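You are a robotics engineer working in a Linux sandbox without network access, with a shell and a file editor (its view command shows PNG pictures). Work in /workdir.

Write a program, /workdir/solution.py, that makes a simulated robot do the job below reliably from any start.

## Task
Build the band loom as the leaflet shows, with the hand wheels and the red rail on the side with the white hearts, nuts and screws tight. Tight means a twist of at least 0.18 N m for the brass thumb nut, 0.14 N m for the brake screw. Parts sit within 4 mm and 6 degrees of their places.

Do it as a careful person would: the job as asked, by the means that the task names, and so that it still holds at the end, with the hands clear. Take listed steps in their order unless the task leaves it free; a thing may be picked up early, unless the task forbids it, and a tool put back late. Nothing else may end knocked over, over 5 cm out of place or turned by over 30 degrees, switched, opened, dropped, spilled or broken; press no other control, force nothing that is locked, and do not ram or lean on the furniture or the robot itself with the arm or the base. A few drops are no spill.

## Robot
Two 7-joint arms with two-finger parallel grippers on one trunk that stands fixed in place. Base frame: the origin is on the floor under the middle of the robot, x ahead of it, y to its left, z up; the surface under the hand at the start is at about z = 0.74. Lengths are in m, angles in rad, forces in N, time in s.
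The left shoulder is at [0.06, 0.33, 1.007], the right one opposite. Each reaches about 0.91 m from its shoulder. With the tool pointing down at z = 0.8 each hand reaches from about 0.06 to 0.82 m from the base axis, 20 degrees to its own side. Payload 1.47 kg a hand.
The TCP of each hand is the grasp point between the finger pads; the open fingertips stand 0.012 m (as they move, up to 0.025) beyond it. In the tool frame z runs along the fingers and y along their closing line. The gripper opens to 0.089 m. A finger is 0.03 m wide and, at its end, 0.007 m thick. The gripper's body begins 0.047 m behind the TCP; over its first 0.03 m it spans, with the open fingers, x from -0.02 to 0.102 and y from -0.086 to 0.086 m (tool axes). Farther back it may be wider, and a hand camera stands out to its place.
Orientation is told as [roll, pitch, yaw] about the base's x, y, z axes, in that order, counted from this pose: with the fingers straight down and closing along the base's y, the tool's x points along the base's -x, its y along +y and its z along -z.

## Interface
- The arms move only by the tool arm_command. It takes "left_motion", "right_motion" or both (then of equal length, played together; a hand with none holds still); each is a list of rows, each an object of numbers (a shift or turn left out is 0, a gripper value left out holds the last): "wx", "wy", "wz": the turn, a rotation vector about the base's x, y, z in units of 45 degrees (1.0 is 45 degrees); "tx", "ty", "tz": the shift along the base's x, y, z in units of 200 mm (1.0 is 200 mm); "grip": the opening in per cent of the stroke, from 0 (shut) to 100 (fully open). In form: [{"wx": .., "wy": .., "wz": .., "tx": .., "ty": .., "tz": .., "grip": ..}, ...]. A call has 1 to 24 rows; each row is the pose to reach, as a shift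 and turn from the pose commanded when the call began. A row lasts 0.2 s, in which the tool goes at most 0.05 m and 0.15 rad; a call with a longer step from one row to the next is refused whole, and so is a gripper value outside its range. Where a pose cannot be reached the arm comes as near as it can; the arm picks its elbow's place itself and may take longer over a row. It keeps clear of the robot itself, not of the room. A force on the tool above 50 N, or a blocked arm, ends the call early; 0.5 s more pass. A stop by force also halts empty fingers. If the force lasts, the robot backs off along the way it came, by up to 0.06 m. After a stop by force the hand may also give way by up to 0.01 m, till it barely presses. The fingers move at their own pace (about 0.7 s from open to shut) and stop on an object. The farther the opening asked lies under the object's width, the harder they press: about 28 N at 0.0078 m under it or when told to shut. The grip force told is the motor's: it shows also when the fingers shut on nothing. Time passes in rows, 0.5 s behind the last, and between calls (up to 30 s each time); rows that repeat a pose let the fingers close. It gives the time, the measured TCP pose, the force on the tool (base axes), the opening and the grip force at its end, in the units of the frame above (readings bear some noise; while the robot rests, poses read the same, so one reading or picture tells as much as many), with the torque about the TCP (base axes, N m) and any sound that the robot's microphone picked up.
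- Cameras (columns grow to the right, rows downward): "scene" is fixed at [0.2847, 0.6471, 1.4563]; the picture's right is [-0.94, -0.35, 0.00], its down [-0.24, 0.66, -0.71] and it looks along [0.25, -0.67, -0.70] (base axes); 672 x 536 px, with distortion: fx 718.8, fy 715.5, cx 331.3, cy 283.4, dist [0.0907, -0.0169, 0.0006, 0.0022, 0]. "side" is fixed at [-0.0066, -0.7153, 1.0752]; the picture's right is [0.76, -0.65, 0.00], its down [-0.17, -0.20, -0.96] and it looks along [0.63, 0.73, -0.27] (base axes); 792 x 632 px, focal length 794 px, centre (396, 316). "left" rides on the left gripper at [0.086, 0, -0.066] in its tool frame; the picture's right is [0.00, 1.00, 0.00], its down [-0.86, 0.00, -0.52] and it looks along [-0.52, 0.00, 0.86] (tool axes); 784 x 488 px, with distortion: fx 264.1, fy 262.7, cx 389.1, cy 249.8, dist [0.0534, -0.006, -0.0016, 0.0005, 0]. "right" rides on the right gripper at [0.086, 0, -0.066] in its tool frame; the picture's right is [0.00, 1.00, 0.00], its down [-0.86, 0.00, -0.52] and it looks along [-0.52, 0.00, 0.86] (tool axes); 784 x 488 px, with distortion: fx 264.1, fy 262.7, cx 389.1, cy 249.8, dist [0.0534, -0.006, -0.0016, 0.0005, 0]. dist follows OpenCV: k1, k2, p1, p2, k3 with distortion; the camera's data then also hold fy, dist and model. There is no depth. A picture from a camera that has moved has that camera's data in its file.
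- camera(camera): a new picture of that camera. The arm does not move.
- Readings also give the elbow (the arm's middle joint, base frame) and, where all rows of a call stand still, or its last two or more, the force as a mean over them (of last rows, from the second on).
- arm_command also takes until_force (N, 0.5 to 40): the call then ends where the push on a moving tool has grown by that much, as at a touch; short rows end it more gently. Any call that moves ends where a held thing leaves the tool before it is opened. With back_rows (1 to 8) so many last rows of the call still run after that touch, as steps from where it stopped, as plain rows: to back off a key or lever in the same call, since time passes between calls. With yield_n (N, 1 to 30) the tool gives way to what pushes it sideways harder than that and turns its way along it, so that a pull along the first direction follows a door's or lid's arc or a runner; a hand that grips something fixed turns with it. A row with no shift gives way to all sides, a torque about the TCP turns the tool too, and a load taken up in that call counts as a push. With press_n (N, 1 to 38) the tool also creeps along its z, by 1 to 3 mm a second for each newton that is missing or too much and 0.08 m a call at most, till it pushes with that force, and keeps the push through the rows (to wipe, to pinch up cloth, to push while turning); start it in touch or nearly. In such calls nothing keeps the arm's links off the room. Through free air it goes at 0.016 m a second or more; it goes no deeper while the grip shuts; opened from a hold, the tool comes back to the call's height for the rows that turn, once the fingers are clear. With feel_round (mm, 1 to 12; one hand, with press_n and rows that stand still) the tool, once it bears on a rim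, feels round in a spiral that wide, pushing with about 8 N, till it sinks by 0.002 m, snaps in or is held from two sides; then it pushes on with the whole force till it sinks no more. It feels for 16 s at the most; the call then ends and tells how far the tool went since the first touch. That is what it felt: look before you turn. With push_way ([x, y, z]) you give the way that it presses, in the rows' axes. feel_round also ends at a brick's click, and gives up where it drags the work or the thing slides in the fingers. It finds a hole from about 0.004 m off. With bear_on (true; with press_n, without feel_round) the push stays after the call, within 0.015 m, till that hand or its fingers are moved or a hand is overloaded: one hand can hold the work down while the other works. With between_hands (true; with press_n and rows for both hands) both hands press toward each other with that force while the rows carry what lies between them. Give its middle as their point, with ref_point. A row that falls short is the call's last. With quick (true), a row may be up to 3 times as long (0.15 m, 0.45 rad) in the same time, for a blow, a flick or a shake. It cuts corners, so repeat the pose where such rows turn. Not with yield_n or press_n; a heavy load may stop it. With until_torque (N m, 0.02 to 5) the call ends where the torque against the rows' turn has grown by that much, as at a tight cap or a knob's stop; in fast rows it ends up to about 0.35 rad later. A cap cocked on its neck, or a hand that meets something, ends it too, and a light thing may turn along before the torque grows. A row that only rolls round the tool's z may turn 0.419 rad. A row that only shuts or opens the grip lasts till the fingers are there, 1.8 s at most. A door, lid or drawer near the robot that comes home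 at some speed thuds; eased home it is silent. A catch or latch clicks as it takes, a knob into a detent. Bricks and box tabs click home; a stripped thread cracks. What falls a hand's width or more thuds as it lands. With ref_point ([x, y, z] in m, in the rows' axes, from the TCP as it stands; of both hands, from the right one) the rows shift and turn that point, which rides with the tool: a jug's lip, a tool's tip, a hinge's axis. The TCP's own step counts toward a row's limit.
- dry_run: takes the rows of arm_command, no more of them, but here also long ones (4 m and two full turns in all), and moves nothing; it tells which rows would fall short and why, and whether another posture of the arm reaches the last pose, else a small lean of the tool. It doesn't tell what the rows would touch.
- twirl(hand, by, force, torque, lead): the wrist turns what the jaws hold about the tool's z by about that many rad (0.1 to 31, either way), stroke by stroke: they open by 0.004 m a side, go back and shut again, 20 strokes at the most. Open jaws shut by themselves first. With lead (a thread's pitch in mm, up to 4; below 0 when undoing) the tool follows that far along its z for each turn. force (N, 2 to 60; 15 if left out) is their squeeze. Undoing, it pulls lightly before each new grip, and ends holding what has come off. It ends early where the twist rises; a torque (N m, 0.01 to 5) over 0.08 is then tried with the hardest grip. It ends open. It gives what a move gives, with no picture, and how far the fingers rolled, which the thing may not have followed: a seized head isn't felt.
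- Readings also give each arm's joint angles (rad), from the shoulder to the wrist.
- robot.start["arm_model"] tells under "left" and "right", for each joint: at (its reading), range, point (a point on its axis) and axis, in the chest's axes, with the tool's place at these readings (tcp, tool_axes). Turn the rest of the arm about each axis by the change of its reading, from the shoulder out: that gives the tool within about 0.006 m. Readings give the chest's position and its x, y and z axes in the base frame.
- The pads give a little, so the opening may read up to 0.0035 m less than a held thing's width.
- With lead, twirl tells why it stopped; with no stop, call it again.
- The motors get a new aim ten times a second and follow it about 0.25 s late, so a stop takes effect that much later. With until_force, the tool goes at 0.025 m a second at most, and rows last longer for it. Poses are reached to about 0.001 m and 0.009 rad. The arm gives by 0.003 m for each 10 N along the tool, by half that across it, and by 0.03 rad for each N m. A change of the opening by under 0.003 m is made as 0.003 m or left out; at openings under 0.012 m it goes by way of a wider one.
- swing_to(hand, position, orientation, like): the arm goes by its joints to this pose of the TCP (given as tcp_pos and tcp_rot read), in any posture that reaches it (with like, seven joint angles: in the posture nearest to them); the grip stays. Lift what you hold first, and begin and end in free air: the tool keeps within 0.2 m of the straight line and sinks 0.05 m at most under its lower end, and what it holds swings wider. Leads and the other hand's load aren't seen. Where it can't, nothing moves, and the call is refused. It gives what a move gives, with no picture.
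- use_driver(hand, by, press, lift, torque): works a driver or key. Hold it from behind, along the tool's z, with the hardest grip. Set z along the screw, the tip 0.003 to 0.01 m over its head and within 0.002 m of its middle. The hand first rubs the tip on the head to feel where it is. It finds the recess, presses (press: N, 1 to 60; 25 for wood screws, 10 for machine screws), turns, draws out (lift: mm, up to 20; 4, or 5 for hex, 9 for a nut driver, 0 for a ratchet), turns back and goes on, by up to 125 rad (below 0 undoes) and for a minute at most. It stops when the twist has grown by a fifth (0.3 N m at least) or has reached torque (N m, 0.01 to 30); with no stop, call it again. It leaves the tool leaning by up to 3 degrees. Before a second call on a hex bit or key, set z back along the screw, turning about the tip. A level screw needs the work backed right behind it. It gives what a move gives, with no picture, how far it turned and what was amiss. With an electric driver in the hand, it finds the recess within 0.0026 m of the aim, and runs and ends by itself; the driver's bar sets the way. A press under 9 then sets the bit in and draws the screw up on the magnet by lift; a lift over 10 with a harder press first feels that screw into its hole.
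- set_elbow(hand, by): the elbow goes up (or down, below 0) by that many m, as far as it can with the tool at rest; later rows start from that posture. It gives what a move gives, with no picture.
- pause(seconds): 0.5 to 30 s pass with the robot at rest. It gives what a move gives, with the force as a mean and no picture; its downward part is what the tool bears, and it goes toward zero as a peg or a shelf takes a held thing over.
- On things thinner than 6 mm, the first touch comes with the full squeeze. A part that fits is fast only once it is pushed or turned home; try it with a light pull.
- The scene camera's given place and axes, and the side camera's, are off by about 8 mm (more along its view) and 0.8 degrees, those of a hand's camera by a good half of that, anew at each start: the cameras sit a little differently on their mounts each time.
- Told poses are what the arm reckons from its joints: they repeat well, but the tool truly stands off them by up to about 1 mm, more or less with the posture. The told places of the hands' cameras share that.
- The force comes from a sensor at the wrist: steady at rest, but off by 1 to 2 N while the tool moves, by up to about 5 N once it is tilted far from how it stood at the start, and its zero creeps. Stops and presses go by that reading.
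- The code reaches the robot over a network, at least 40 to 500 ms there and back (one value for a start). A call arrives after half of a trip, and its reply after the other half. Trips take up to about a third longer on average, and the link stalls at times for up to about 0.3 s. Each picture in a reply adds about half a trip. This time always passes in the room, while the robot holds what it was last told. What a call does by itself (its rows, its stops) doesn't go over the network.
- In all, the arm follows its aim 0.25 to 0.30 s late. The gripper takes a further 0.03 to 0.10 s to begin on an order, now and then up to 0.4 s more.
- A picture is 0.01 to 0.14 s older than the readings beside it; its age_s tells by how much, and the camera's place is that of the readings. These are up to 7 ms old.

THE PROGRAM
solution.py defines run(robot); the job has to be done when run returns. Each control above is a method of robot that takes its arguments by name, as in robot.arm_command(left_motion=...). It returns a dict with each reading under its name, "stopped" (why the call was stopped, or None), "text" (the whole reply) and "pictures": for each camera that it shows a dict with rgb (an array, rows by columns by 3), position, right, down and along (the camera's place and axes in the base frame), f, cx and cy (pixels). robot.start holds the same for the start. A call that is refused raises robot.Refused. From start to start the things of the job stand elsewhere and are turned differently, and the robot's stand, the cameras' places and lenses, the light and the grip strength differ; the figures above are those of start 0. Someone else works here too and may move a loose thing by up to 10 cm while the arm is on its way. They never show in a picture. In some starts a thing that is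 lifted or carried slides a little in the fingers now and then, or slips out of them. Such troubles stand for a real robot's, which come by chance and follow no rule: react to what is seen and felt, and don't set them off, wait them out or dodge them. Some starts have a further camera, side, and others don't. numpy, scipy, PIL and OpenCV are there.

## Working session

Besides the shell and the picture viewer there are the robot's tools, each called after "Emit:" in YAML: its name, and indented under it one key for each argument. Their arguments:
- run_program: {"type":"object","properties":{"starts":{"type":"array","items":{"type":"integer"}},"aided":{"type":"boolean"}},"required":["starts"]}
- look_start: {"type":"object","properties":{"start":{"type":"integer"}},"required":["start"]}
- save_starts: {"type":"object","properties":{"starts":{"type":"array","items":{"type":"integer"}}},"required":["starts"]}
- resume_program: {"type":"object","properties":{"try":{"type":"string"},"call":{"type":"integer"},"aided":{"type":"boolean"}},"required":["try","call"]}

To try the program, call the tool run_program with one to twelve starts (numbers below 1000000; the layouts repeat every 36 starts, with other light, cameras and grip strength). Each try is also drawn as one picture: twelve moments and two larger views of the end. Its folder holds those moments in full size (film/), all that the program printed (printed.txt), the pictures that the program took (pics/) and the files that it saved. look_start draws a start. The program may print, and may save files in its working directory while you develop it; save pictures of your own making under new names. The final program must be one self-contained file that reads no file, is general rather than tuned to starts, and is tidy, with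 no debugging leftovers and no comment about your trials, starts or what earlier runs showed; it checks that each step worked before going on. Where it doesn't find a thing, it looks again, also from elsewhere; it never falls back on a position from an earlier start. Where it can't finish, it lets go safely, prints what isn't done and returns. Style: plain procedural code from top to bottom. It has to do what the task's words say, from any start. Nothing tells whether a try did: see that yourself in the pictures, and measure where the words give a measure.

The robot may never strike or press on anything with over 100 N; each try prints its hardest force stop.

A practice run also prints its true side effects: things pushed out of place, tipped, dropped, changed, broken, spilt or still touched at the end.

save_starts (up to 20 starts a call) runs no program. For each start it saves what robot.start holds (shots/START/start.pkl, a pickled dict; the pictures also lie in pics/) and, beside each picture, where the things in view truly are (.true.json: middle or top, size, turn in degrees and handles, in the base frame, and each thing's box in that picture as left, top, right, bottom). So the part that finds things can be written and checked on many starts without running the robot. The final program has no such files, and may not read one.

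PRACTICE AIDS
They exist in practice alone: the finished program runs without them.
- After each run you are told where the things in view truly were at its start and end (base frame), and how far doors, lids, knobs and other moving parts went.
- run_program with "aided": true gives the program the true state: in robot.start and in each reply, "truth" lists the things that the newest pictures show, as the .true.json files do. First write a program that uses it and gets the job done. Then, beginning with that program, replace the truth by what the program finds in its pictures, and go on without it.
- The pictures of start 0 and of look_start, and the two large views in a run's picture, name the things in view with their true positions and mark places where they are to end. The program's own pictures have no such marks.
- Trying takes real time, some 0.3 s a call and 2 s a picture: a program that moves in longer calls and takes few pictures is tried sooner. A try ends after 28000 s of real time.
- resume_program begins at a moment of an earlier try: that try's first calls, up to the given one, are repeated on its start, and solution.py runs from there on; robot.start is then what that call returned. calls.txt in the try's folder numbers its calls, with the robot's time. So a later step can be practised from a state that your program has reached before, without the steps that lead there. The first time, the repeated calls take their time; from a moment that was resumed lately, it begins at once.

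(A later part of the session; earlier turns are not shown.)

```bash
cd /workdir; cat src/a_head.py src/h_handle.py
```

```text
"""Builds the band loom of the leaflet with two arms and their hand cameras.

Every thing is a small solid model.  The models are found in the pictures by their colours and edges,
and the same models serve to plan grips and paths that touch nothing.  Poses are 4 x 4 matrices.
"""
import itertools

import cv2
import numpy as np
from scipy.spatial.transform import Rotation

MM = 0.001
X, Y, Z = np.eye(3)
HANDS = ("left", "right")
TABLE_Z, MAT_Z, BASE_Z, CRUISE_Z = 0.740, 0.748, 0.772, 0.822
FULL_GAP, PLAY, APPROACH, HOVER, SLACK = 0.089, 0.014, 0.055, 0.012, 0.008
PITCH, THREAD = 0.001, 0.006
SURE, LIKELY = 0.55, 0.42
TOOL_AT_ZERO = np.diag([-1.0, 1.0, -1.0])
CAMERA_AT = np.array([0.0865, 0.0, -0.0657])
CAMERA_AXES = np.array([[0.0, -0.8559, -0.5171], [1.0, 0.0, 0.0], [0.0, -0.5171, 0.8559]])

# Solids in mm: boxes (x0, x1, y0, y1, z0, z1) and drums along z (radius, z0, z1, x, y).
# Marks on their faces: rings (radius, z, x, y) and pits (x0, x1, y0, y1, z).
# rests: the thing's own directions that may point up as it lies.  flip: a half turn about this axis doesn't show.
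# footed: that half turn matters all the same, for it puts the thing on its head.
RAIL_BOXES = [(-128, 128, -9, 9, -3, 9), (-115.7, -104.3, -9, 9, -9, -3), (104.3, 115.7, -9, 9, -9, -3)]
RAIL_RINGS = [(3.7, 9, 0, 0), (3.7, -3, 0, 0)]
BEAM_DRUMS = [(19.8, -90.5, -82, 0, 0), (6, -82, 79, 0, 0), (15, -56, 56, 0, 0)]
SHAPES = {
    "base": dict(
        colour="blue", rests=[Z], flip=Z, bevel=0.1, boxes=[(-90, 90, -150, 150, -24, 0)],
        drums=[(3, 0, 90, -68, 0), (3, 0, 90, 68, 0)],
        pits=[(x - 9.4, x + 9.4, y - 16.4, y + 16.4, 0) for x in (-68, 68) for y in (-110, 110)]
        + [(x - 18.4, x + 18.4, -16.4, 16.4, 0) for x in (-59, 59)]),
    "mat": dict(colour="green", rests=[Z], flip=Z, boxes=[(-180, 180, -425, 425, -8, 0)]),
    "leaflet": dict(colour="white", rests=[0.866 * Z - 0.5 * X], boxes=[(-1, 1, -210.5, 210.5, -12, 290)]),
    "cradle": dict(colour="wood", rests=[Z], flip=Z, boxes=[(x - 9, x + 9, *rest) for x in (-68, 68) for rest in (
        (-16, 16, -18, -2), (-16, -6.3, -2, 17.7), (6.3, 16, -2, 17.7))]),
    "heddle stand": dict(colour="wood", rests=[Z], flip=Z, boxes=[(-14, 14, -58, 58, -9, 10)]),
    "screw block": dict(colour="wood", rests=[Z], flip=Z, boxes=[(-50, 50, -15, 15, -12, 12)],
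                        rings=[(3.8, 12, -30, 0), (3.8, 12, 30, 0)]),
    "notched post": dict(colour="wood", rests=[Z, -Z, X, Y], flip=Z, boxes=[
        (-16, 16, -9, 9, -34, 14), (-16, -6.6, -9, 9, 14, 34), (6.6, 16, -9, 9, 14, 34)]),
    "grooved post": dict(
        colour="wood", rests=[Z, X, Y, -Y], flip=Y, footed=True, rings=[(4, -34, 0, 9), (4, 34, 0, 9)],
        boxes=[(-16, 16, -10, 18, -34, 34), (-16, -3.7, -18, -10, -34, 34), (3.7, 16, -18, -10, -34, 34)]),
    "warp beam": dict(colour="striped", rests=[X], drums=BEAM_DRUMS + [(20, -44, 44, 0, 0)],
                      rings=[(20, z, 0, 0) for z in range(-28, 29, 8)]),
    "cloth beam": dict(colour="cream", rests=[X], drums=BEAM_DRUMS + [(15.4, -44, 44, 0, 0)]),
    "red rail": dict(colour="red", rests=[Z, -Z, Y], flip=Z, boxes=RAIL_BOXES,
                     rings=RAIL_RINGS + [(2.8, z, x, 0) for x in (-110, 110) for z in (-9, 9)]),
    "blue rail": dict(colour="blue", rests=[Z, -Z, Y], flip=Z, boxes=RAIL_BOXES, rings=RAIL_RINGS),
    "washer": dict(colour="brown", rests=[Z, X], flip=X, bevel=0.35, drums=[(12, -4, 4, 0, 0)],
                   rings=[(3.7, -4, 0, 0), (3.7, 4, 0, 0)]),
    "nut": dict(colour="brass", rests=[Z, -Z, X], bevel=0.35, drums=[(13, -3, 7, 0, 0), (7, -7, -3, 0, 0)],
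                rings=[(3.5, -7, 0, 0), (3.5, 7, 0, 0)]),
    "screw": dict(colour="grey", rests=[X, -Z, 0.914 * X + 0.407 * Z], shank=range(-14, 3, 2),
                  bevel=0.5, drums=[(13, 6, 16, 0, 0), (3, -16, 6, 0, 0)]),
    "heddle": dict(colour="orange", rests=[Z, X], flip=Z,
                   boxes=[(-2.8, 2.8, -48, 48, -45, 29), (-5.8, 5.8, -33, 33, 29, 44.5)]),
}

# Grips in mm: the closing axis, the width there, the points to grip and how far the fingertips may reach past them.
POST_POINTS = [(0, 0, -21), (0, 0, 0), (0, 0, 21)]
RAIL_POINTS = [(x, 0, 3) for x in (0, -45, 45, -70, 70, -115, 115)]
RAIL_GRIPS = [(Y, 18, RAIL_POINTS, (8, 3.5, 0)), (Z, 12, [(0, 0, 3)], (6, 0, -4))]
GRIPS = {
    "notched post": [(Y, 18, POST_POINTS, (11, 3, -5)), (X, 32, POST_POINTS, (11, 3, -5))],
    "grooved post": [(X, 32, POST_POINTS, (11, 3)), (Y, 36, POST_POINTS, (11, 3))],
    "warp beam": [(Y, 40, [(0, 0, -8)], (12, 7))],
    "cloth beam": [(Y, 30.8, [(0, 0, -8)], (12, 7))],
    "red rail": RAIL_GRIPS,
    "blue rail": RAIL_GRIPS,
    "washer": [(Y, 24, [(0, 0, 0)], (8, 2, 0.5, -1.5, -3.5)), (Z, 8, [(0, 0, 0)], (6, 0))],
    "nut": [(Y, 26, [(0, 0, 2)], (6, 3.5, 1.5, -1, -3)), (Z, 14, [(0, 0, 0)], (7, 0))],
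    "screw": [(Y, 26, [(0, 0, 11)], (8, 5, 3, 1.5, 0)), (Z, 11.8, [(0, 0, 11)], (6, 0, -5.5, -8)),
              (Y, 6, [(0, 0, -2), (0, 0, -8), (0, 0, -13)], (5, 2))],
    "heddle": [(X, 11.6, [(0, 0, 37)], (6,)), (Y, 66, [(0, 0, 37)], (6, 2, -2, -7))],
}

HOLDERS = {"warp beam": "cradle", "cloth beam": "cradle", "heddle": "heddle stand"}

# Ranges of hue in degrees, and of saturation and brightness as shares of the most.
COLOURS = {
    "blue": [(190, 245, 0.2, 1, 0.08, 1)], "green": [(95, 180, 0.12, 1, 0.08, 1)], "red": [(-25, 16, 0.3, 1, 0.12, 1)],
    "wood": [(18, 62, 0.15, 0.85, 0.15, 1)], "orange": [(14, 45, 0.35, 1, 0.12, 1)], "brown": [(0, 33, 0.15, 0.9, 0.12, 1)],
    "cream": [(15, 75, 0.03, 0.75, 0.2, 1)], "white": [(0, 360, 0, 0.3, 0.4, 1)], "striped": [(180, 430, 0, 1, 0.15, 1)],
    "brass": [(30, 85, 0.18, 1, 0.12, 1), (0, 360, 0, 0.25, 0.85, 1)],
    "grey": [(0, 360, 0, 0.19, 0, 0.7), (180, 440, 0, 0.28, 0, 0.6), (0, 360, 0, 0.5, 0, 0.14)],
    "steel": [(0, 360, 0, 0.19, 0, 1), (180, 440, 0, 0.28, 0, 0.6), (0, 360, 0, 0.5, 0, 0.14)],
}

S = {}


class Trouble(Exception):
    """A step did not go as planned."""


class Blocked(Trouble):
    """The hand can't get to a pose."""


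# ---------------------------------------------------------------- poses

def turn(axis, degrees):
    """Rotation matrices about an axis, for one angle or many."""
    return Rotation.from_rotvec(np.multiply.outer(np.radians(degrees), axis)).as_matrix()


def rotvec(R):
    return Rotation.from_matrix(R).as_rotvec()


def pose(p=(0, 0, 0), R=np.eye(3)):
    p, R = np.asarray(p, float), np.asarray(R, float)
    T = np.zeros(np.broadcast_shapes(p.shape[:-1], R.shape[:-2]) + (4, 4))
    T[..., :3, :3], T[..., :3, 3], T[..., 3, 3] = R, p, 1
    return T


def inverse(T):
    R = np.swapaxes(T[..., :3, :3], -1, -2)
    return pose(-np.einsum("...ij,...j->...i", R, T[..., :3, 3]), R)


def shifted(T, shift):
    return pose(T[..., :3, 3] + shift, T[..., :3, :3])


def nudged(T, step):
    """The pose shifted by step[:3] and turned about its own origin by step[3:], in base axes."""
    return pose(T[:3, 3] + step[:3], Rotation.from_rotvec(step[3:]).as_matrix() @ T[:3, :3])


def step_between(A, B):
    return np.r_[B[:3, 3] - A[:3, 3], rotvec(B[:3, :3] @ A[:3, :3].T)]


def apply(T, points):
    return np.asarray(points) @ T[:3, :3].T + T[:3, 3]


def length(v):
    return np.sqrt(np.einsum("...i,...i", v, v))


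def unit(v):
    return v / np.maximum(length(v), 1e-9)[..., None]


def turn_onto(a, b):
    """The shortest turn that takes one direction to another."""
    axis = np.cross(a, b)
    if length(axis) < 1e-6:
        axis = np.cross(a, np.eye(3)[np.argmin(np.abs(a))])
    return turn(unit(axis), np.degrees(np.arccos(np.clip(unit(a) @ unit(b), -1, 1))))


# ---------------------------------------------------------------- keeping track

def seated():
    return [seat["part"] for seat in S["seats"] if seat["part"]]


def claim(thing):
    """Notes the seat in which a thing sits, or on whose thread it stands."""
    model = S["models"][thing["kind"]]
    for seat in empty_seats(thing["kind"]):
        goal = spot_pose(seat)
        x, y, z = thing["pose"][:3, 3] - goal[:3, 3]
        z -= np.clip(z, -THREAD * bool(seat["torque"]), 0)
        angle = angles_to(model, thing["pose"][:3, :3], goal[None, :3, :3])[0]
        if length(np.array([x, y, z])) < 3 * MM and angle < np.clip(0.2 / model["radius"], 1.5, 8):
            seat["part"] = thing


def covered(thing):
    """Whether a seated part lies on this one."""
    boxes = placed_boxes(S["models"][thing["kind"]], shifted(thing["pose"], 0.01 * Z))
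    return any(gaps(boxes, placed_boxes(S["models"][part["kind"]], part["pose"])).min() < -2 * MM
               for part in seated() if part["pose"][2, 3] > thing["pose"][2, 3] + 5 * MM)


def loose(things):
    return [thing for thing in things if not any(thing is part for part in seated())]


def shift_loom(T):
    """Gives the base a new pose, and with it the parts in their seats."""
    base = every("base")[0]
    back, base["pose"] = inverse(base["pose"]), levelled(T, BASE_Z)
    for part in seated():
        part["pose"] = base["pose"] @ back @ part["pose"]


def refit(thing, views, others):
    """Fits a resting thing anew in close views; gives how well and how fully it shows there, and its pose."""
    kind = thing["kind"]
    flat = laid_flat(S["models"][kind], thing["pose"])
    give = 0.002 if flat is not None and length(step_between(flat, thing["pose"])[3:]) < 0.02 else 0.02
    T = fit_pose(kind, thing["pose"], views, others, (6, 4, 3, 2, 1.5, 1.5), (0.002, 0.002, give / 20, give, give, 0.05))
    return *agreement(kind, T, views, others), T


def follow_loom(views, held=()):
    """Measures the base anew, for the work may have dragged it; tells how well it shows."""
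    base, fits = every("base")[0], []
    model, others, start = S["models"]["base"], known([base]) + list(held), base["pose"]
    x, y, angle = (a.ravel() for a in np.meshgrid(np.arange(-24, 25, 2), np.arange(-24, 25, 2), np.arange(-6, 7)))
    tries, scores = start @ pose(np.c_[x, y, 0 * x] * MM, turn(Z, angle)), np.zeros(len(x))
    for view in views:
        edges = shown_edges(model, start, view, others)[::2]
        if len(edges):
            scores += len(edges) * outline_match(model, tries, prepared(view, "blue", ()), 2 * MM, edges)[1]
    for T, bonus in ((start, 0.03), (tries[np.argmax(scores)], 0)):
        shift_loom(T)
        score, count, T = refit(base, views, others)
        fits.append((score * (count > 0.05) + bonus, T))
    score, T = max(fits, key=lambda fit: fit[0])
    log("loom", np.round([fit[0] for fit in fits], 2), (step_between(start, T) * 1000)[[0, 1, 5]].round(1))
    shift_loom(T if score > SURE else start)
    return score


def lose(thing):
    """Notes that a thing is not known to be where it was."""
    thing.update(last=thing["pose"], pose=None)
    for seat in S["seats"]:
        if seat["part"] is thing:
            seat["part"] = None


def check_round(views, things):
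    """Makes sure that those of the things that are near by are where they were."""
    missing = []
    for thing in things:
        near = [view for view in views if length(view["camera"][:3, 3] - thing["pose"][:3, 3]) < 0.32]
        if near and thing["kind"] not in ("mat", "leaflet", "base"):
            score, count, T = refit(thing, near, known([thing]))
            moved = len(near) > 1 and length(T[:3, 3] - thing["pose"][:3, 3]) > (3 + thing.get("doubts", 0)) * MM
            log("   round", thing["kind"], round(score, 2), round(count, 2), (step_between(thing["pose"], T) * 1000).round(1)) if count > 0.5 and score < 0.45 or len(views) > 1 and not loose([thing]) else None
            if count > 0.5 and (moved or score < 0.28 - 0.14 * thing.get("doubts", 0)):
                missing.append(thing)
    for thing in missing:
        lose(thing)
    if missing:
        raise Trouble(f"the {missing[0]['kind']} does not show where it was")


def find_again(thing):
    """Looks for a thing at its last place, then round it, then everywhere."""
    last = thing["last"][:3, 3].copy()
    views = look_closer(last, 3, 0.2 + S["models"][thing["kind"]]["size"] / 3)
    find([thing], views, last, 0.012, 0.45 - 0.05 * thing.get("doubts", 0), True)
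    if thing["pose"] is None and not seek([thing], views, last, 0.14):
        if thing["kind"] not in GRIPS:
            S["things"] = [other for other in S["things"] if other is not thing]
            return
        seek_everywhere([thing], views, 1)
    stayed = length(thing["pose"][:3, 3] - thing["last"][:3, 3]) < 4 * MM
    thing.update(doubts=thing.get("doubts", 0) + 1 if stayed else 0, views=None)
    claim(thing)
    log("found again", thing["kind"], desc(thing["pose"]), round(thing["merit"], 2), stayed, "loose" if loose([thing]) else "seated")


def check_loom():
    """Looks at the loom from several sides, follows it if it was moved, and checks the parts that lie uppermost."""
    base = every("base")[0]
    views = look_closer(on_base(0, 0, 20), 3, 0.24)
    if follow_loom(views) < SURE:
        things, S["things"] = S["things"], [thing for thing in S["things"] if thing["kind"] == "mat"]
        fits = [c for c in candidates("base", views, base["pose"][:3, 3], 0.13, False, 2) if c["merit"] > 0.25]
        S["things"] = things
        if fits:
            shift_loom(aligned(S["models"]["base"], base["pose"], max(fits, key=lambda c: c["merit"])["pose"]))
            follow_loom(views)
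    check_round(views, [part for part in seated() if not covered(part)])


def locate(spot, view, held=()):
    """Measures in a picture what a spot is on; tells whether that shows."""
    under = spot["on"]
    if under["kind"] == "mat":
        return True
    if follow_loom([view], held) < SURE and under["kind"] == "base":
        return False
    if under["kind"] != "base":
        score, _, T = refit(under, [view], known([under]) + list(held))
        log("ref", round(score, 2), (step_between(under["pose"], T) * 1000).round(1))
        if score < LIKELY:
            return False
        under["pose"] = T
    return True


# ---------------------------------------------------------------- picking up and setting down

def reach_in(hand, tool):
    """Goes the last stretch along the fingers; tells whether they got there without meeting anything."""
    rows = [backed(tool, d * MM) for d in (10, 7.5, 5, 2.5, 0)]
    stopped = move(hand, backed(tool, 0.04), rest=1) or move(hand, rows, until_force=4)
    return not stopped or length(step_between(tool, tool_pose(hand))[:3]) < 3 * MM


def back_off(hand, gap):
    grip(hand, gap)
    move(hand, backed(tool_pose(hand), APPROACH), pace=0.4, rest=1)


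def pick_up(way):
    """Looks at the part from close by, grips it and lifts it."""
    hand, thing, gap = way["hand"], way["thing"], way["width"] + way["play"]
    travel(hand, backed(way["take"], APPROACH), gap)
    view = take_view(hand)
    score, _, T = refit(thing, [view], known([thing]))
    step = step_between(thing["pose"], T)
    log("pick", thing["kind"], round(score, 2), (step * 1000).round(1), desc(T))
    if score < 0.48 - 0.12 * thing.get("doubts", 0) or length(step[:3]) > 5 * MM * (1 + thing.get("doubts", 0)):
        lose(thing)
        raise Trouble(f"the {thing['kind']} does not show where it was")
    tool, thing["pose"] = T @ inverse(thing["pose"]) @ way["take"], T
    check_round([view], loose(known([thing])))
    depth, reached = depth_of(thing), reach_in(hand, tool)
    if reached:
        grip(hand, 0)
    lose(thing)
    if not reached or not -2.8 * MM < finger_gap(hand) - way["width"] < 1.2 * MM:
        S["failed"].append((hand, way["take"]))
        back_off(hand, gap)
        raise Trouble(f"the {thing['kind']} was not gripped as planned")
    off = apply(inverse(tool_pose(hand)), tool[:3, 3]) * [1, 0, 1]
    thing.update(in_hand=pose(off) @ inverse(way["grip"]), width=finger_gap(hand), doubts=0)
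    S["held"][hand] = thing
    if move(hand, shifted(tool_pose(hand), Z * (depth + HOVER)), pace=0.3):
        raise Trouble(f"the {thing['kind']} could not be lifted")


def see_in_hand(hand, view, doubt=0.1):
    """Measures how the part sits between the fingers; a slide has to fit better than no slide by the doubt."""
    thing, tool, others = S["held"][hand], view["tool"], known()
    kind, start, view = thing["kind"], view["tool"] @ thing["in_hand"], dict(view, gap=view["gap"] + 3 * MM)
    model, level = S["models"][kind], unit(np.cross(tool[:3, 1], Z))
    axes = np.stack([level, tool[:3, 1], np.cross(level, tool[:3, 1])], 1)
    pad = pose(apply(tool, Z * (tip_reach(thing["width"]) - 6 * MM)), axes)
    expected = len(shown_edges(model, start, view, others))

    def fit(shift, angle, spread, doubt):
        guess = pad @ pose(np.array(shift) * MM, turn(Y, angle)) @ inverse(pad) @ start
        T = fit_pose(kind, guess, [view], others, (5, 4, 3, 2), (7e-4, 1e-3, spread[0], 0.003, spread[1], 0.003), axes)
        aside, across, rise, _, angle, _ = step_between(np.eye(4), inverse(pad) @ T @ inverse(start) @ pad)
        shown = min(len(shown_edges(model, T, view, others)) / max(expected, 1), 1)
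        cost = doubt * (2 if -rise < 2 * MM and abs(angle) < 0.1 else 1) + 15 * abs(aside) + max(-4 * rise, 30 * rise)
        return agreement(kind, T, [view], others)[0] * shown - cost - 0.35 * abs(angle), across / MM, T

    fits = [fit((aside, across, 0), 0, (15e-5, 0.002), 0) for aside in (-1.5, 0, 1.5) for across in (-1.5, 0, 1.5)]
    across = max(fits, key=lambda fit: fit[0])[1]
    fits += [fit((0, across, -drop), angle, (0.004, 0.04), doubt)
             for drop in (-3, 0, 3, 6, 10, 15) for angle in (0, -6, 6, -13, 13, -22, 22)]
    worth, _, T = max(fits, key=lambda fit: fit[0])
    log("in hand", *[f"{f[0]:.2f} {(step_between(np.eye(4), inverse(pad) @ f[2] @ inverse(start) @ pad) * 1000)[[0, 1, 2, 4]].round(1)}" for f in (max(fits[:9], key=lambda fit: fit[0]), max(fits[9:], key=lambda fit: fit[0]))], "SLID" * bool(worth > max(f[0] for f in fits[:9])))
    if worth > 0.22:
        thing["in_hand"] = inverse(tool) @ T
    return worth


def line_up(way, doubt):
    """Holds the part over its spot and measures both in one picture; gives the tool pose that seats it."""
    hand, thing, spot, tool = way["hand"], way["thing"], way["spot"], way["put"]
    model, checked = S["models"][thing["kind"]], False
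    for _ in range(5):
        tool = aligned(model, tool @ thing["in_hand"], spot_pose(spot)) @ inverse(thing["in_hand"])
        if length(step_between(tool, way["put"]) * np.repeat([1, 0.05], 3)) > 5 * MM and np.isinf(efforts(
                tool[None], way["width"] + PLAY / 2, spot["depth"], obstacles())[HANDS.index(hand), 0]):
            raise Trouble(f"the {thing['kind']} has slid too far in the fingers")
        travel(hand, shifted(tool, Z * (spot["depth"] + HOVER)))
        view = take_view(hand)
        see_in_hand(hand, view, doubt)
        if not locate(spot, view, [dict(thing, pose=view["tool"] @ thing["in_hand"])]) and not checked:
            check_loom()
            checked = True
            continue
        better = aligned(model, tool @ thing["in_hand"], spot_pose(spot)) @ inverse(thing["in_hand"])
        step = step_between(tool, better)
        if length(step[:3]) < 4 * MM and length(step[3:]) < 0.07:
            return better
    raise Trouble(f"the {thing['kind']} could not be lined up")


def sink(hand, goal, level=np.inf):
    """Lowers the tool gently onto a pose till it bears; below the level, it makes sure that it didn't just graze."""
    while True:
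        rises = np.arange(tool_pose(hand)[2, 3] - goal[2, 3], 0, -1.25 * MM)[1:]
        stopped = move(hand, shifted(goal, np.outer(np.r_[rises, 0], Z)), until_force=4)
        if not stopped or tool_pose(hand)[2, 3] > level - 0.7 * MM:
            return
        level = tool_pose(hand)[2, 3]


def lower(hand, tool, depth, patience):
    """Lowers the part into its seat; tells how much too high it ends.

    Where it meets a rim, it is lifted a little and tried at the likeliest place that has not failed yet,
    and rather on the side to which the rim pushes it.
    """
    across = unit(tool[:3, 1] * [1, 1, 0])
    grid = np.stack(np.meshgrid(np.arange(-16, 17), np.arange(-12, 13)), 2) * 0.2
    prior, shifts = np.exp(-length(grid / [0.8, 0.6])), MM * grid @ [np.cross(Z, across), across]
    aim, lift, level, tries, unloaded = tool, depth + HOVER, np.inf, 0, contact_force(hand)
    while True:
        move(hand, [pose([*tool_pose(hand)[:2, 3], tool[2, 3] + lift], tool[:3, :3]), shifted(aim, lift * Z)], rest=1)
        sink(hand, shifted(aim, -5 * MM * Z), tool[2, 3] + level)
        here, push = tool_pose(hand)[:3, 3], (contact_force(hand) - unloaded)[:2]
        left, tries = here[2] - tool[2, 3], tries - 1
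        log("left", round(left * 1000, 1), "aim, at", (np.array([np.cross(Z, across), across]) @ np.c_[aim[:3, 3] - tool[:3, 3], here - tool[:3, 3]] * 1000).T.ravel().round(1), "push", (np.array([np.cross(Z, across), across])[:, :2] @ push).round(1))
        if left < level - 3 * MM:
            level, aims, chances, tries = left, shifted(aim, shifts), prior, 6 if left < SLACK else patience
        if left < 2 * MM or not tries:
            return left
        away = aims[..., :2, 3] - here[:2]
        chances = chances * (1 - 0.85 * np.exp(-(length(away) / (0.55 * MM)) ** 4))
        chances = chances * (1 - 0.3 * np.exp(-(length(aims[..., :2, 3] - aim[:2, 3]) / (0.4 * MM)) ** 2))
        chances = chances * np.exp(np.clip(length(push) - 1.2, 0, 1) * np.tanh(away @ unit(push) / (0.5 * MM)))
        aim, lift = aims.reshape(-1, 4, 4)[np.argmax(cv2.GaussianBlur(chances, (0, 0), 2))], left + 2.5 * MM


def let_go(hand, gap):
    thing = S["held"][hand]
    thing["pose"], S["held"][hand] = tool_pose(hand) @ thing["in_hand"], None
    back_off(hand, gap)


def set_down(way):
    """Sets the held part in its spot, lets go, and sees that it stays there.

    A toppled post that will not enter its pit is taken to be on its head.
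    """
    hand, thing, spot, left = way["hand"], way["thing"], way["spot"], 0
    for doubt in (0.1, 0.03):
        tool = line_up(way, doubt)
        if spot["depth"]:
            left = lower(hand, tool, spot["depth"], 10 if thing.get("toppled") else 32)
        else:
            sink(hand, shifted(tool, -0.015 * Z))
        if left < SLACK:
            break
        move(hand, shifted(tool_pose(hand), Z * (spot["depth"] + HOVER - left)), pace=0.2)
    else:
        if thing.get("toppled") and left < 0.02:
            thing["in_hand"] = thing["in_hand"] @ pose(R=turn(Y, 180))
        raise Trouble(f"the {thing['kind']} did not go in")
    let_go(hand, way["width"] + way["play"])
    view = take_view(hand)
    shown = locate(spot, view, [thing])
    thing["pose"] = aligned(S["models"][thing["kind"]], thing["pose"], spot_pose(spot))
    score, _, T = refit(thing, [view], known([thing]))
    step = step_between(thing["pose"], T)
    log("placed", round(score, 2), (step * 1000).round(1))
    if "torque" in spot:
        spot.update(tight=not spot["torque"], turned=0)
    if not shown or left > 3 * MM or score < 0.35 or length(step[:3]) > 2.5 * MM or length(step[3:]) > 0.08:
        lose(thing)
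        raise Trouble(f"the {thing['kind']} needs a second look")
    if spot["on"]["kind"] == "mat" or "rail" in thing["kind"]:
        thing["pose"] = T
    claim(thing)
    check_round([view], loose(known([thing])))


def put_aside(hand):
    """Sets the held part down on the mat or back in its holder; failing that, on what is under it."""
    thing, mat, around = S["held"][hand], every("mat")[0], obstacles()
    see_in_hand(hand, take_view(hand))
    grips = dict(tools=inverse(thing["in_hand"])[None], widths=np.array([thing["width"]]))
    spots = stopovers(thing, around)
    if thing["kind"] in HOLDERS and any(length(holder["pose"][:2, 3] - thing["last"][:2, 3]) < 0.01
                                        for holder in every(HOLDERS[thing["kind"]])):
        spots.append(make_spot(mat, inverse(mat["pose"]) @ thing["last"], 0.018))
    ways = []
    for spot in spots:
        costs, tools = (a[HANDS.index(hand), 0] for a in holds(thing["kind"], spot, around, grips, np.array([True]), PLAY / 2))
        ways.append(dict(cost=costs + 3 * length(tools[:3, 3] - tool_pose(hand)[:3, 3]) - 100 * spot["depth"], hand=hand,
                         thing=thing, spot=spot, put=tools, width=thing["width"], play=PLAY / 2))
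    ways.sort(key=lambda way: way["cost"])
    for way in [way for way in ways if way["cost"] < 99][:2]:
        try:
            return set_down(way)
        except Trouble:
            if not S["held"][hand]:
                raise
    if ways:
        travel(hand, pose([*spot_pose(ways[0]["spot"])[:2, 3], max(tool_pose(hand)[2, 3], 0.87)], tool_pose(hand)[:3, :3]))
    let_down(hand)


def let_down(hand):
    """Lowers the held part till it bears on whatever is under it, and lets go."""
    thing = S["held"][hand]
    sink(hand, shifted(tool_pose(hand), Z * (TABLE_Z - tool_pose(hand)[2, 3])))
    let_go(hand, thing["width"] + PLAY)
    lose(thing)


def fasten(seat):
    """Grips a nut or screw that stands on its thread from above, and turns it till it is tight."""
    thing, kind = seat["part"], seat["kind"]
    radius, underside = S["models"][kind]["drums"][0, :2]
    gap, rise = 2 * radius + PLAY, underside + 2 * MM + tip_reach(2 * radius) - THREAD
    tools = pose(spot_pose(seat)[:3, 3] + rise * Z, turn(Z, np.arange(0, 360, 15)) @ TOOL_AT_ZERO)
    costs = efforts(tools, gap, HOVER, obstacles([thing]))
    k, g = np.unravel_index(np.argmin(costs), costs.shape)
    if np.isinf(costs[k, g]):
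        raise Blocked(f"the {kind} can't be reached from above")
    hand = HANDS[k]
    travel(hand, backed(tools[g], APPROACH), gap)
    on_thread(seat, take_view(hand))
    home, stopped = pose(spot_pose(seat)[:3, 3] + rise * Z, tools[g, :3, :3]), None
    if not reach_in(hand, backed(home, THREAD - thread_run(seat))):
        stopped = "the fingers met something"
        S["failed"].append((hand, tools[g]))
    for _ in range(0 if stopped else 4):
        reply = command("twirl", hand=hand, by=15, lead=PITCH / MM, torque=seat["torque"])
        stopped, seat["turned"] = reply["stopped"], seat["turned"] + abs(reply["fingers rolled"])
        if stopped:
            break
        if tool_pose(hand)[2, 3] < home[2, 3] + 0.5 * MM:
            move(hand, backed(tool_pose(hand), 2.5 * MM))
    back_off(hand, gap)
    log("turned", seat["turned"])
    drop = on_thread(seat, take_view(hand))
    if "torque" not in str(stopped) or max(drop, thread_run(seat)) < 0.75 * THREAD:
        lose(thing)
        raise Trouble(f"the {kind} is not tight: {stopped}")
    seat["tight"], thing["pose"] = True, aligned(S["models"][kind], thing["pose"], shifted(spot_pose(seat), -THREAD * Z))


def thread_run(seat):
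    """How far the turns made so far should have taken a nut or screw down its thread."""
    return min(seat["turned"] * PITCH / (2 * np.pi), THREAD)


def on_thread(seat, view):
    """Makes sure that a nut or screw is on its thread, and measures how far down it is."""
    thing, kind = seat["part"], seat["kind"]
    shown, axis, others = locate(seat, view), spot_pose(seat), known([thing])
    fits = [fit_pose(kind, shifted(axis, -drop * Z), [view], others, (4, 3, 2, 1.5, 1.5), (4e-4, 4e-4, 0.004, 0.01, 0.01, 1e-4))
            for drop in np.arange(0, 1.1 * THREAD, THREAD / 2)]
    score, T = max(((agreement(kind, T, [view], others)[0], T) for T in fits), key=lambda fit: fit[0])
    log("on thread", round(score, 2), (step_between(axis, T) * 1000).round(1), desc(T))
    thing["pose"] = shifted(axis, -thread_run(seat) * Z)
    if score * (shown or thing.get("doubts", 0) > 0) < 0.3 - 0.1 * thing.get("doubts", 0):
        lose(thing)
        raise Trouble(f"the {kind} does not show on its thread")
    return axis[2, 3] - T[2, 3]
```

```bash
cd /workdir; cat src/i_task.py src/g_plan.py
```

```text
# ---------------------------------------------------------------- the loom

def seats():
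    """The leaflet's steps 2 to 9: where each part goes, how far it slides in, and the twist that makes it tight."""
    base, rail = every("base")[0], every("red rail")[0]
    along, across = turn(Z, 90), turn(Y, 90)
    rows = [("notched post", base, (x, y, 18), along, 16, 0) for y in (-110, 110) for x in (68, -68)]
    rows += [("grooved post", base, (x, 0, 18), turn(Z, -90 * np.sign(x)), 105, 0) for x in (59, -59)]
    rows += [("warp beam", base, (0, 110, 38), across, 20, 0), ("cloth beam", base, (0, -110, 38), across, 20, 0)]
    rows += [("red rail", base, (-68, 0, 55), along, 37, 0), ("blue rail", base, (68, 0, 55), along, 37, 0)]
    rows += [("washer", base, (x, 0, 68), along, 25, 0) for x in (68, -68)]
    rows += [("nut", base, (x, 0, 85), along, 11, 0.26) for x in (68, -68)]
    rows += [("screw", rail, (x, 0, 11), along, 14, 0.2) for x in (110, -110)]
    rows += [("heddle", base, (0, 0, 45), along, 53, 0)]
    return [make_spot(on, pose(np.array(at) * MM, R), depth * MM, kind=kind, torque=torque,
                      part=None, tight=not torque, turned=0, mishaps=0)
            for kind, on, at, R, depth, torque in rows]


def undone():
    return [seat for seat in S["seats"] if not (seat["part"] and seat["tight"])]


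def recover():
    """Empties the hands and finds what is missing, after a look at the loom if it may have been pushed."""
    missing = [thing["last"][:3, 3] for thing in lost(S["things"])]
    if any(S["held"].values()) or (missing and covers("base", np.array(missing), 0.02).any()):
        check_loom()
    for hand in HANDS:
        if S["held"][hand]:
            put_aside(hand)
    for thing in lost(S["things"]):
        find_again(thing)


def work_on(seat):
    """Makes one move toward a seat: tightens its part, brings one to it, or sets one down for a better grip."""
    if seat["part"]:
        return fasten(seat)
    parts = loose(every(seat["kind"]))
    way = plan(parts, seat)
    if way["cost"] > 99:
        lose(min(parts, key=lambda part: part["merit"]))
        raise Blocked(f"no way to grip the {seat['kind']} was found")
    log("PLAN", seat["kind"], way["hand"], round(way["cost"], 1), "final" if way["spot"] is seat else "stop")
    end = way["take"]
    try:
        pick_up(way)
        end = way["put"]
        set_down(way)
    except Trouble as trouble:
        if isinstance(trouble, Blocked) or S["held"][way["hand"]]:
            S["failed"].append((way["hand"], end))
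        raise


def build():
    """Takes the leaflet's steps in their order, and after a mishap goes on from how things then stand."""
    for _ in range(120):
        try:
            recover()
            if not undone():
                check_loom()
                return
            checkpoint(undone()[0]["kind"])
            work_on(undone()[0])
        except (Trouble, S["robot"].Refused) as trouble:
            say("Trying again:", trouble)
            log("TROUBLE", trouble)
            seat = (undone() or S["seats"][-1:])[0]
            seat["mishaps"] += 1
            if seat["mishaps"] > 9:
                raise
    raise Trouble("there were too many moves")


def clear_hands():
    """Sets down what is still held, and takes both hands away from the work."""
    for hand in HANDS:
        for step in (put_aside, let_down, park):
            try:
                if S["held"][hand] or step is park:
                    step(hand)
            except (Trouble, S["robot"].Refused) as trouble:
                print("While clearing the hands:", trouble)


def run(robot):
    try:
        set_up(robot)
        find_parts(look_round())
        S["seats"] = seats()
        build()
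    except (Trouble, robot.Refused) as trouble:
        print("Giving up:", trouble)
    clear_hands()
    left = [seat["kind"] for seat in undone()] if S["seats"] else ["all parts"]
    print("Not done: " + ", ".join(left) if left else "The loom is built.")


# ---------------------------------------------------------------- planning grips

def grips_of(kind):
    """Tool poses in a thing's frame, the widths there, and costs that are low for a broad hold near the middle."""
    model = S["models"][kind]
    if "grips" not in model:
        across, back = (a.ravel() * MM for a in np.meshgrid(np.arange(-14.5, 15), np.arange(1.5, 25)))
        found = []
        for axis, width, points, insets in GRIPS[kind]:
            width, reach, rows = width * MM, tip_reach(width * MM), []
            by_faces = model["round"] and axis[2] == 1
            under = width / 2 - (1.2 if by_faces else 0.5) * MM
            pads = [np.c_[across, np.full(across.shape, side * under), reach - back] for side in (-1, 1)]
            R = turn_onto(Y, axis) @ turn(Y, [0] if by_faces else np.arange(0, 360, 15))[:, None] @ turn(Z, [0, 180])
            R = R.reshape(-1, 3, 3)
            asides = (0, -0.01, 0.01, -0.02, 0.02)[:5 if by_faces else 3 if model["size"] < 0.06 else 1]
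            for point, inset, aside in itertools.product(np.array(points) * MM, np.array(insets) * MM, asides):
                tools = pose(point - R @ [aside, 0, reach - inset], R)
                room = gaps(placed_boxes(hand_model(width + PLAY), tools), placed_boxes(model, np.eye(4))).min(1)
                rows += [(T, min(inside(model, apply(T, pad)).sum() for pad in pads), length(point), aside)
                         for T in tools[room > (2 if model["round"] else 4) * MM]]
            broadest = min(max(row[1] for row in rows), 250)
            found += [(T, width, 0.25 * broadest / min(area, broadest) + offset * (4 + 50 * offset) + 50 * abs(aside), aside == 0)
                      for T, area, offset, aside in rows if area > 0.15 * broadest]
        model["grips"] = dict(zip(("tools", "widths", "costs", "centred"), map(np.array, zip(*found))))
    return model["grips"]


def variants(model, T):
    """The poses that are as good for a thing as this one."""
    if not model["round"]:
        return T @ pose(R=model["swaps"])
    level = unit(np.cross(Z, T[:3, 2])) if abs(T[2, 2]) < 0.9999 else Y
    R = np.stack([np.cross(level, T[:3, 2]), level, T[:3, 2]], 1)
    return pose(T[:3, 3], (R @ model["swaps"][:, None] @ turn(Z, np.arange(0, 360, 15))).reshape(-1, 3, 3))


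def aligned(model, T, goal):
    """The pose that is as good as the goal and needs the least turn from T."""
    options = goal[:3, :3] @ model["swaps"]
    if model["round"]:
        options = [turn_onto(T[:3, 2], R[:, 2]) @ T[:3, :3] for R in options]
    return pose(goal[:3, 3], max(options, key=lambda R: np.trace(R.T @ T[:3, :3])))


def backed(T, distance):
    return shifted(T, -distance * T[..., :3, 2])


def efforts(tools, gap, rise, around):
    """For both hands, what it costs to work at each tool pose: coming along the fingers and going straight up."""
    costs = np.full((2, len(tools)), np.inf)
    ok = np.flatnonzero((tools[:, 2, 2] < -0.38) & (np.abs(tools[:, 2, 1]) < 0.72))
    room = np.full(len(tools), 0.008)
    for back, up in ((0, 0), (APPROACH / 2, 0), (APPROACH, 0), (0, rise / 2), (0, rise)):
        if len(ok):
            room[ok] = np.minimum(room[ok], hand_room(shifted(backed(tools[ok], back), up * Z), gap, around, 0.011))
            ok = ok[room[ok] > 0.6 * MM]
    for k, hand in enumerate(HANDS):
        near = ok[length(tools[ok, :3, 3] - 0.25 * tools[ok, :3, 2] - shoulder(hand)) < 0.8]
        if len(near):
            poses = np.concatenate([tools[near], backed(tools[near], APPROACH), shifted(tools[near], rise * Z)])
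            joints, reached = in_reach(hand, poses)
            reached &= arm_room(hand, joints, around) > 0.01
            joints, reached = joints.reshape(3, -1, 7), reached.reshape(3, -1).all(0)
            strain = 0.02 * joints[0, :, 6] ** 2 + 0.1 * joints[0, :, 4] ** 2 + 2 * np.maximum(0.9 - joints[..., 3].min(0), 0)
            slant = 2.5 * (1 + tools[near, 2, 2]) + 1.5 * np.abs(tools[near, 2, 1])
            costs[k, near] = np.where(reached, strain + slant + 120 * (0.008 - room[near]), np.inf)
        for T in (T for failed, T in S["failed"] if failed == hand):
            costs[k] += 1.5 * (length(tools[:, :3, 3] - T[:3, 3]) < 0.02) * (
                np.einsum("nij,ij->n", tools[:, :3, :3], T[:3, :3]) > 2.8)
    return costs


def holds(kind, spot, around, grips, wanted, play, leans=(0,)):
    """For both hands and each wanted grip: the least cost and the tool pose of holding a thing at a spot.

    A thing may lean about its x in the closing fingers, at a cost.
    """
    poses = np.array([variants(S["models"][kind], spot_pose(spot) @ pose(R=turn(X, lean))) for lean in leans])
    tools = poses.reshape(-1, 1, 4, 4) @ grips["tools"]
    costs = np.full((2,) + tools.shape[:2], np.inf)
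    for width in np.unique(grips["widths"][wanted]):
        some = wanted & (grips["widths"] == width)
        costs[:, :, some] = efforts(tools[:, some].reshape(-1, 4, 4), width + play, spot["depth"] + HOVER,
                                    around).reshape(2, len(tools), -1)
    costs += np.repeat(np.abs(leans) / 12, poses.shape[1])[:, None]
    return costs.min(1), tools[costs.argmin(1), np.arange(len(wanted))]


def make_spot(on, at, depth=0, **details):
    """A place for a part, given in the frame of the thing it is on; depth is how far the part goes down into it."""
    return dict(on=on, at=at, depth=depth, **details)


def spot_pose(spot):
    return spot["on"]["pose"] @ spot["at"]


def depth_of(thing):
    """How far a thing has to rise to be free of what it may be in or on."""
    return max([0.018] + [seat["depth"] for seat in empty_seats(thing["kind"])
                          if length(spot_pose(seat)[:2, 3] - thing["pose"][:2, 3]) < 0.01])


def stopovers(thing, around):
    """Free places where a thing can be put down to be gripped anew or by the other hand."""
    model, mat = S["models"][thing["kind"]], every("mat")[0]
    x, y = np.meshgrid(np.arange(-0.15, 0.151, 0.015), np.arange(-0.39, 0.391, 0.015))
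    points = np.c_[x.ravel(), y.ravel(), np.zeros(x.size)]
    frames = mat["pose"] @ pose(points + 0.03 * Z)
    room = gaps((frames, np.tile([1e-3, 1e-3, 0.03], (len(points), 1))), around, 0.08)
    reach = np.max([length(frames[:, :2, 3] - shoulder(hand)[:2]) for hand in HANDS], 0)
    worth, spots = np.minimum(room, 0.065) - 0.15 * np.abs(reach - 0.58), []
    for _ in range(3):
        point = points[np.argmax(np.where(room > min(model["radius"], 0.025) + 0.008, worth, -9))]
        worth = worth - 0.05 * (length(points - point) < 0.12)
        for up in model["rests"]:
            R = turn(Z, np.arange(0, 360, 45)) @ turn_onto(up, Z)
            spots += [make_spot(mat, pose(point + lowest(model, r) * Z, r @ flip))
                      for r in R[distinct(model, R, 10)] for flip in model["flips"][:1 + model["footed"]]]
    return [spot for spot in spots if gaps(placed_boxes(model, spot_pose(spot)), around).min() > 0.01
            and covers("mat", apply(spot_pose(spot), model["body"]), -0.01).all()]


def cradle_spots(thing, around):
    """A rail is rolled over by way of a free cradle, in whose slots it rests on one of its long edges."""
    model, mat, spots = S["models"][thing["kind"]], every("mat")[0], []
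    for cradle, side, (roll, edge) in itertools.product(every("cradle"), (-1, 1), ((45, -3), (135, 9))):
        R = turn(X, side * roll)
        T = cradle["pose"] @ pose(MM * (11.4 * Z - R @ [0, -9 * side, edge]), R)
        if "rail" in thing["kind"] and gaps(placed_boxes(model, shifted(T, 0.012 * Z)), around).min() > 0:
            spots.append(make_spot(mat, inverse(mat["pose"]) @ T))
    return spots


def route(thing, goal, hops, play):
    """The cheapest way of a thing to its goal in so many moves at the most: its cost and its first move."""
    kind, around, grips = thing["kind"], obstacles([thing]), grips_of(thing["kind"])
    wanted = grips["centred"] | (play < PLAY)
    spots = [goal, make_spot(thing, np.eye(4), depth_of(thing))]
    options = [holds(kind, goal, around, grips, wanted, play),
               holds(kind, spots[1], around, grips, wanted, play, (0, -10, 10, -18, 18) if "rail" in kind else (0,))]
    wanted = (grips["centred"] & (hops > 2)) | np.isfinite(options[0][0]).any(0) | np.isfinite(options[1][0]).any(0)
    if hops > 1 and np.isfinite(options[1][0]).any():
        spots += stopovers(thing, around) + cradle_spots(thing, around)
        options += [holds(kind, spot, around, grips, wanted, play) for spot in spots[2:]]
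    costs = np.array([option[0] + grips["costs"] / 2 for option in options])
    moves = np.array([(costs + leaving).min((1, 2)) for leaving in costs]) + 1.2
    moves[:, 1] = np.inf
    remaining = np.r_[0, np.full(len(spots) - 1, np.inf)]
    for _ in range(hops - 1):
        remaining = np.minimum(remaining, (moves + remaining).min(1))
    stop = np.argmin(moves[1] + remaining)
    k, g = np.unravel_index(np.argmin(costs[1] + costs[stop]), costs.shape[1:])
    return dict(cost=moves[1, stop] + remaining[stop], thing=thing, spot=spots[stop], hand=HANDS[k], play=play,
                grip=grips["tools"][g], width=grips["widths"][g], take=options[1][1][k, g], put=options[stop][1][k, g])


def plan(things, goal):
    """The next move for one of the things, the one that gets to the goal most easily if any gets there at once."""
    best = min((route(thing, goal, 1, PLAY) for thing in things), key=lambda way: way["cost"])
    for thing, (hops, play, good) in itertools.product(things, ((2, PLAY, 3.3), (3, PLAY / 2, 9))):
        if best["cost"] > (good if thing is things[0] else 99):
            best = min(best, route(thing, goal, hops, play), key=lambda way: way["cost"])
    return best
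```

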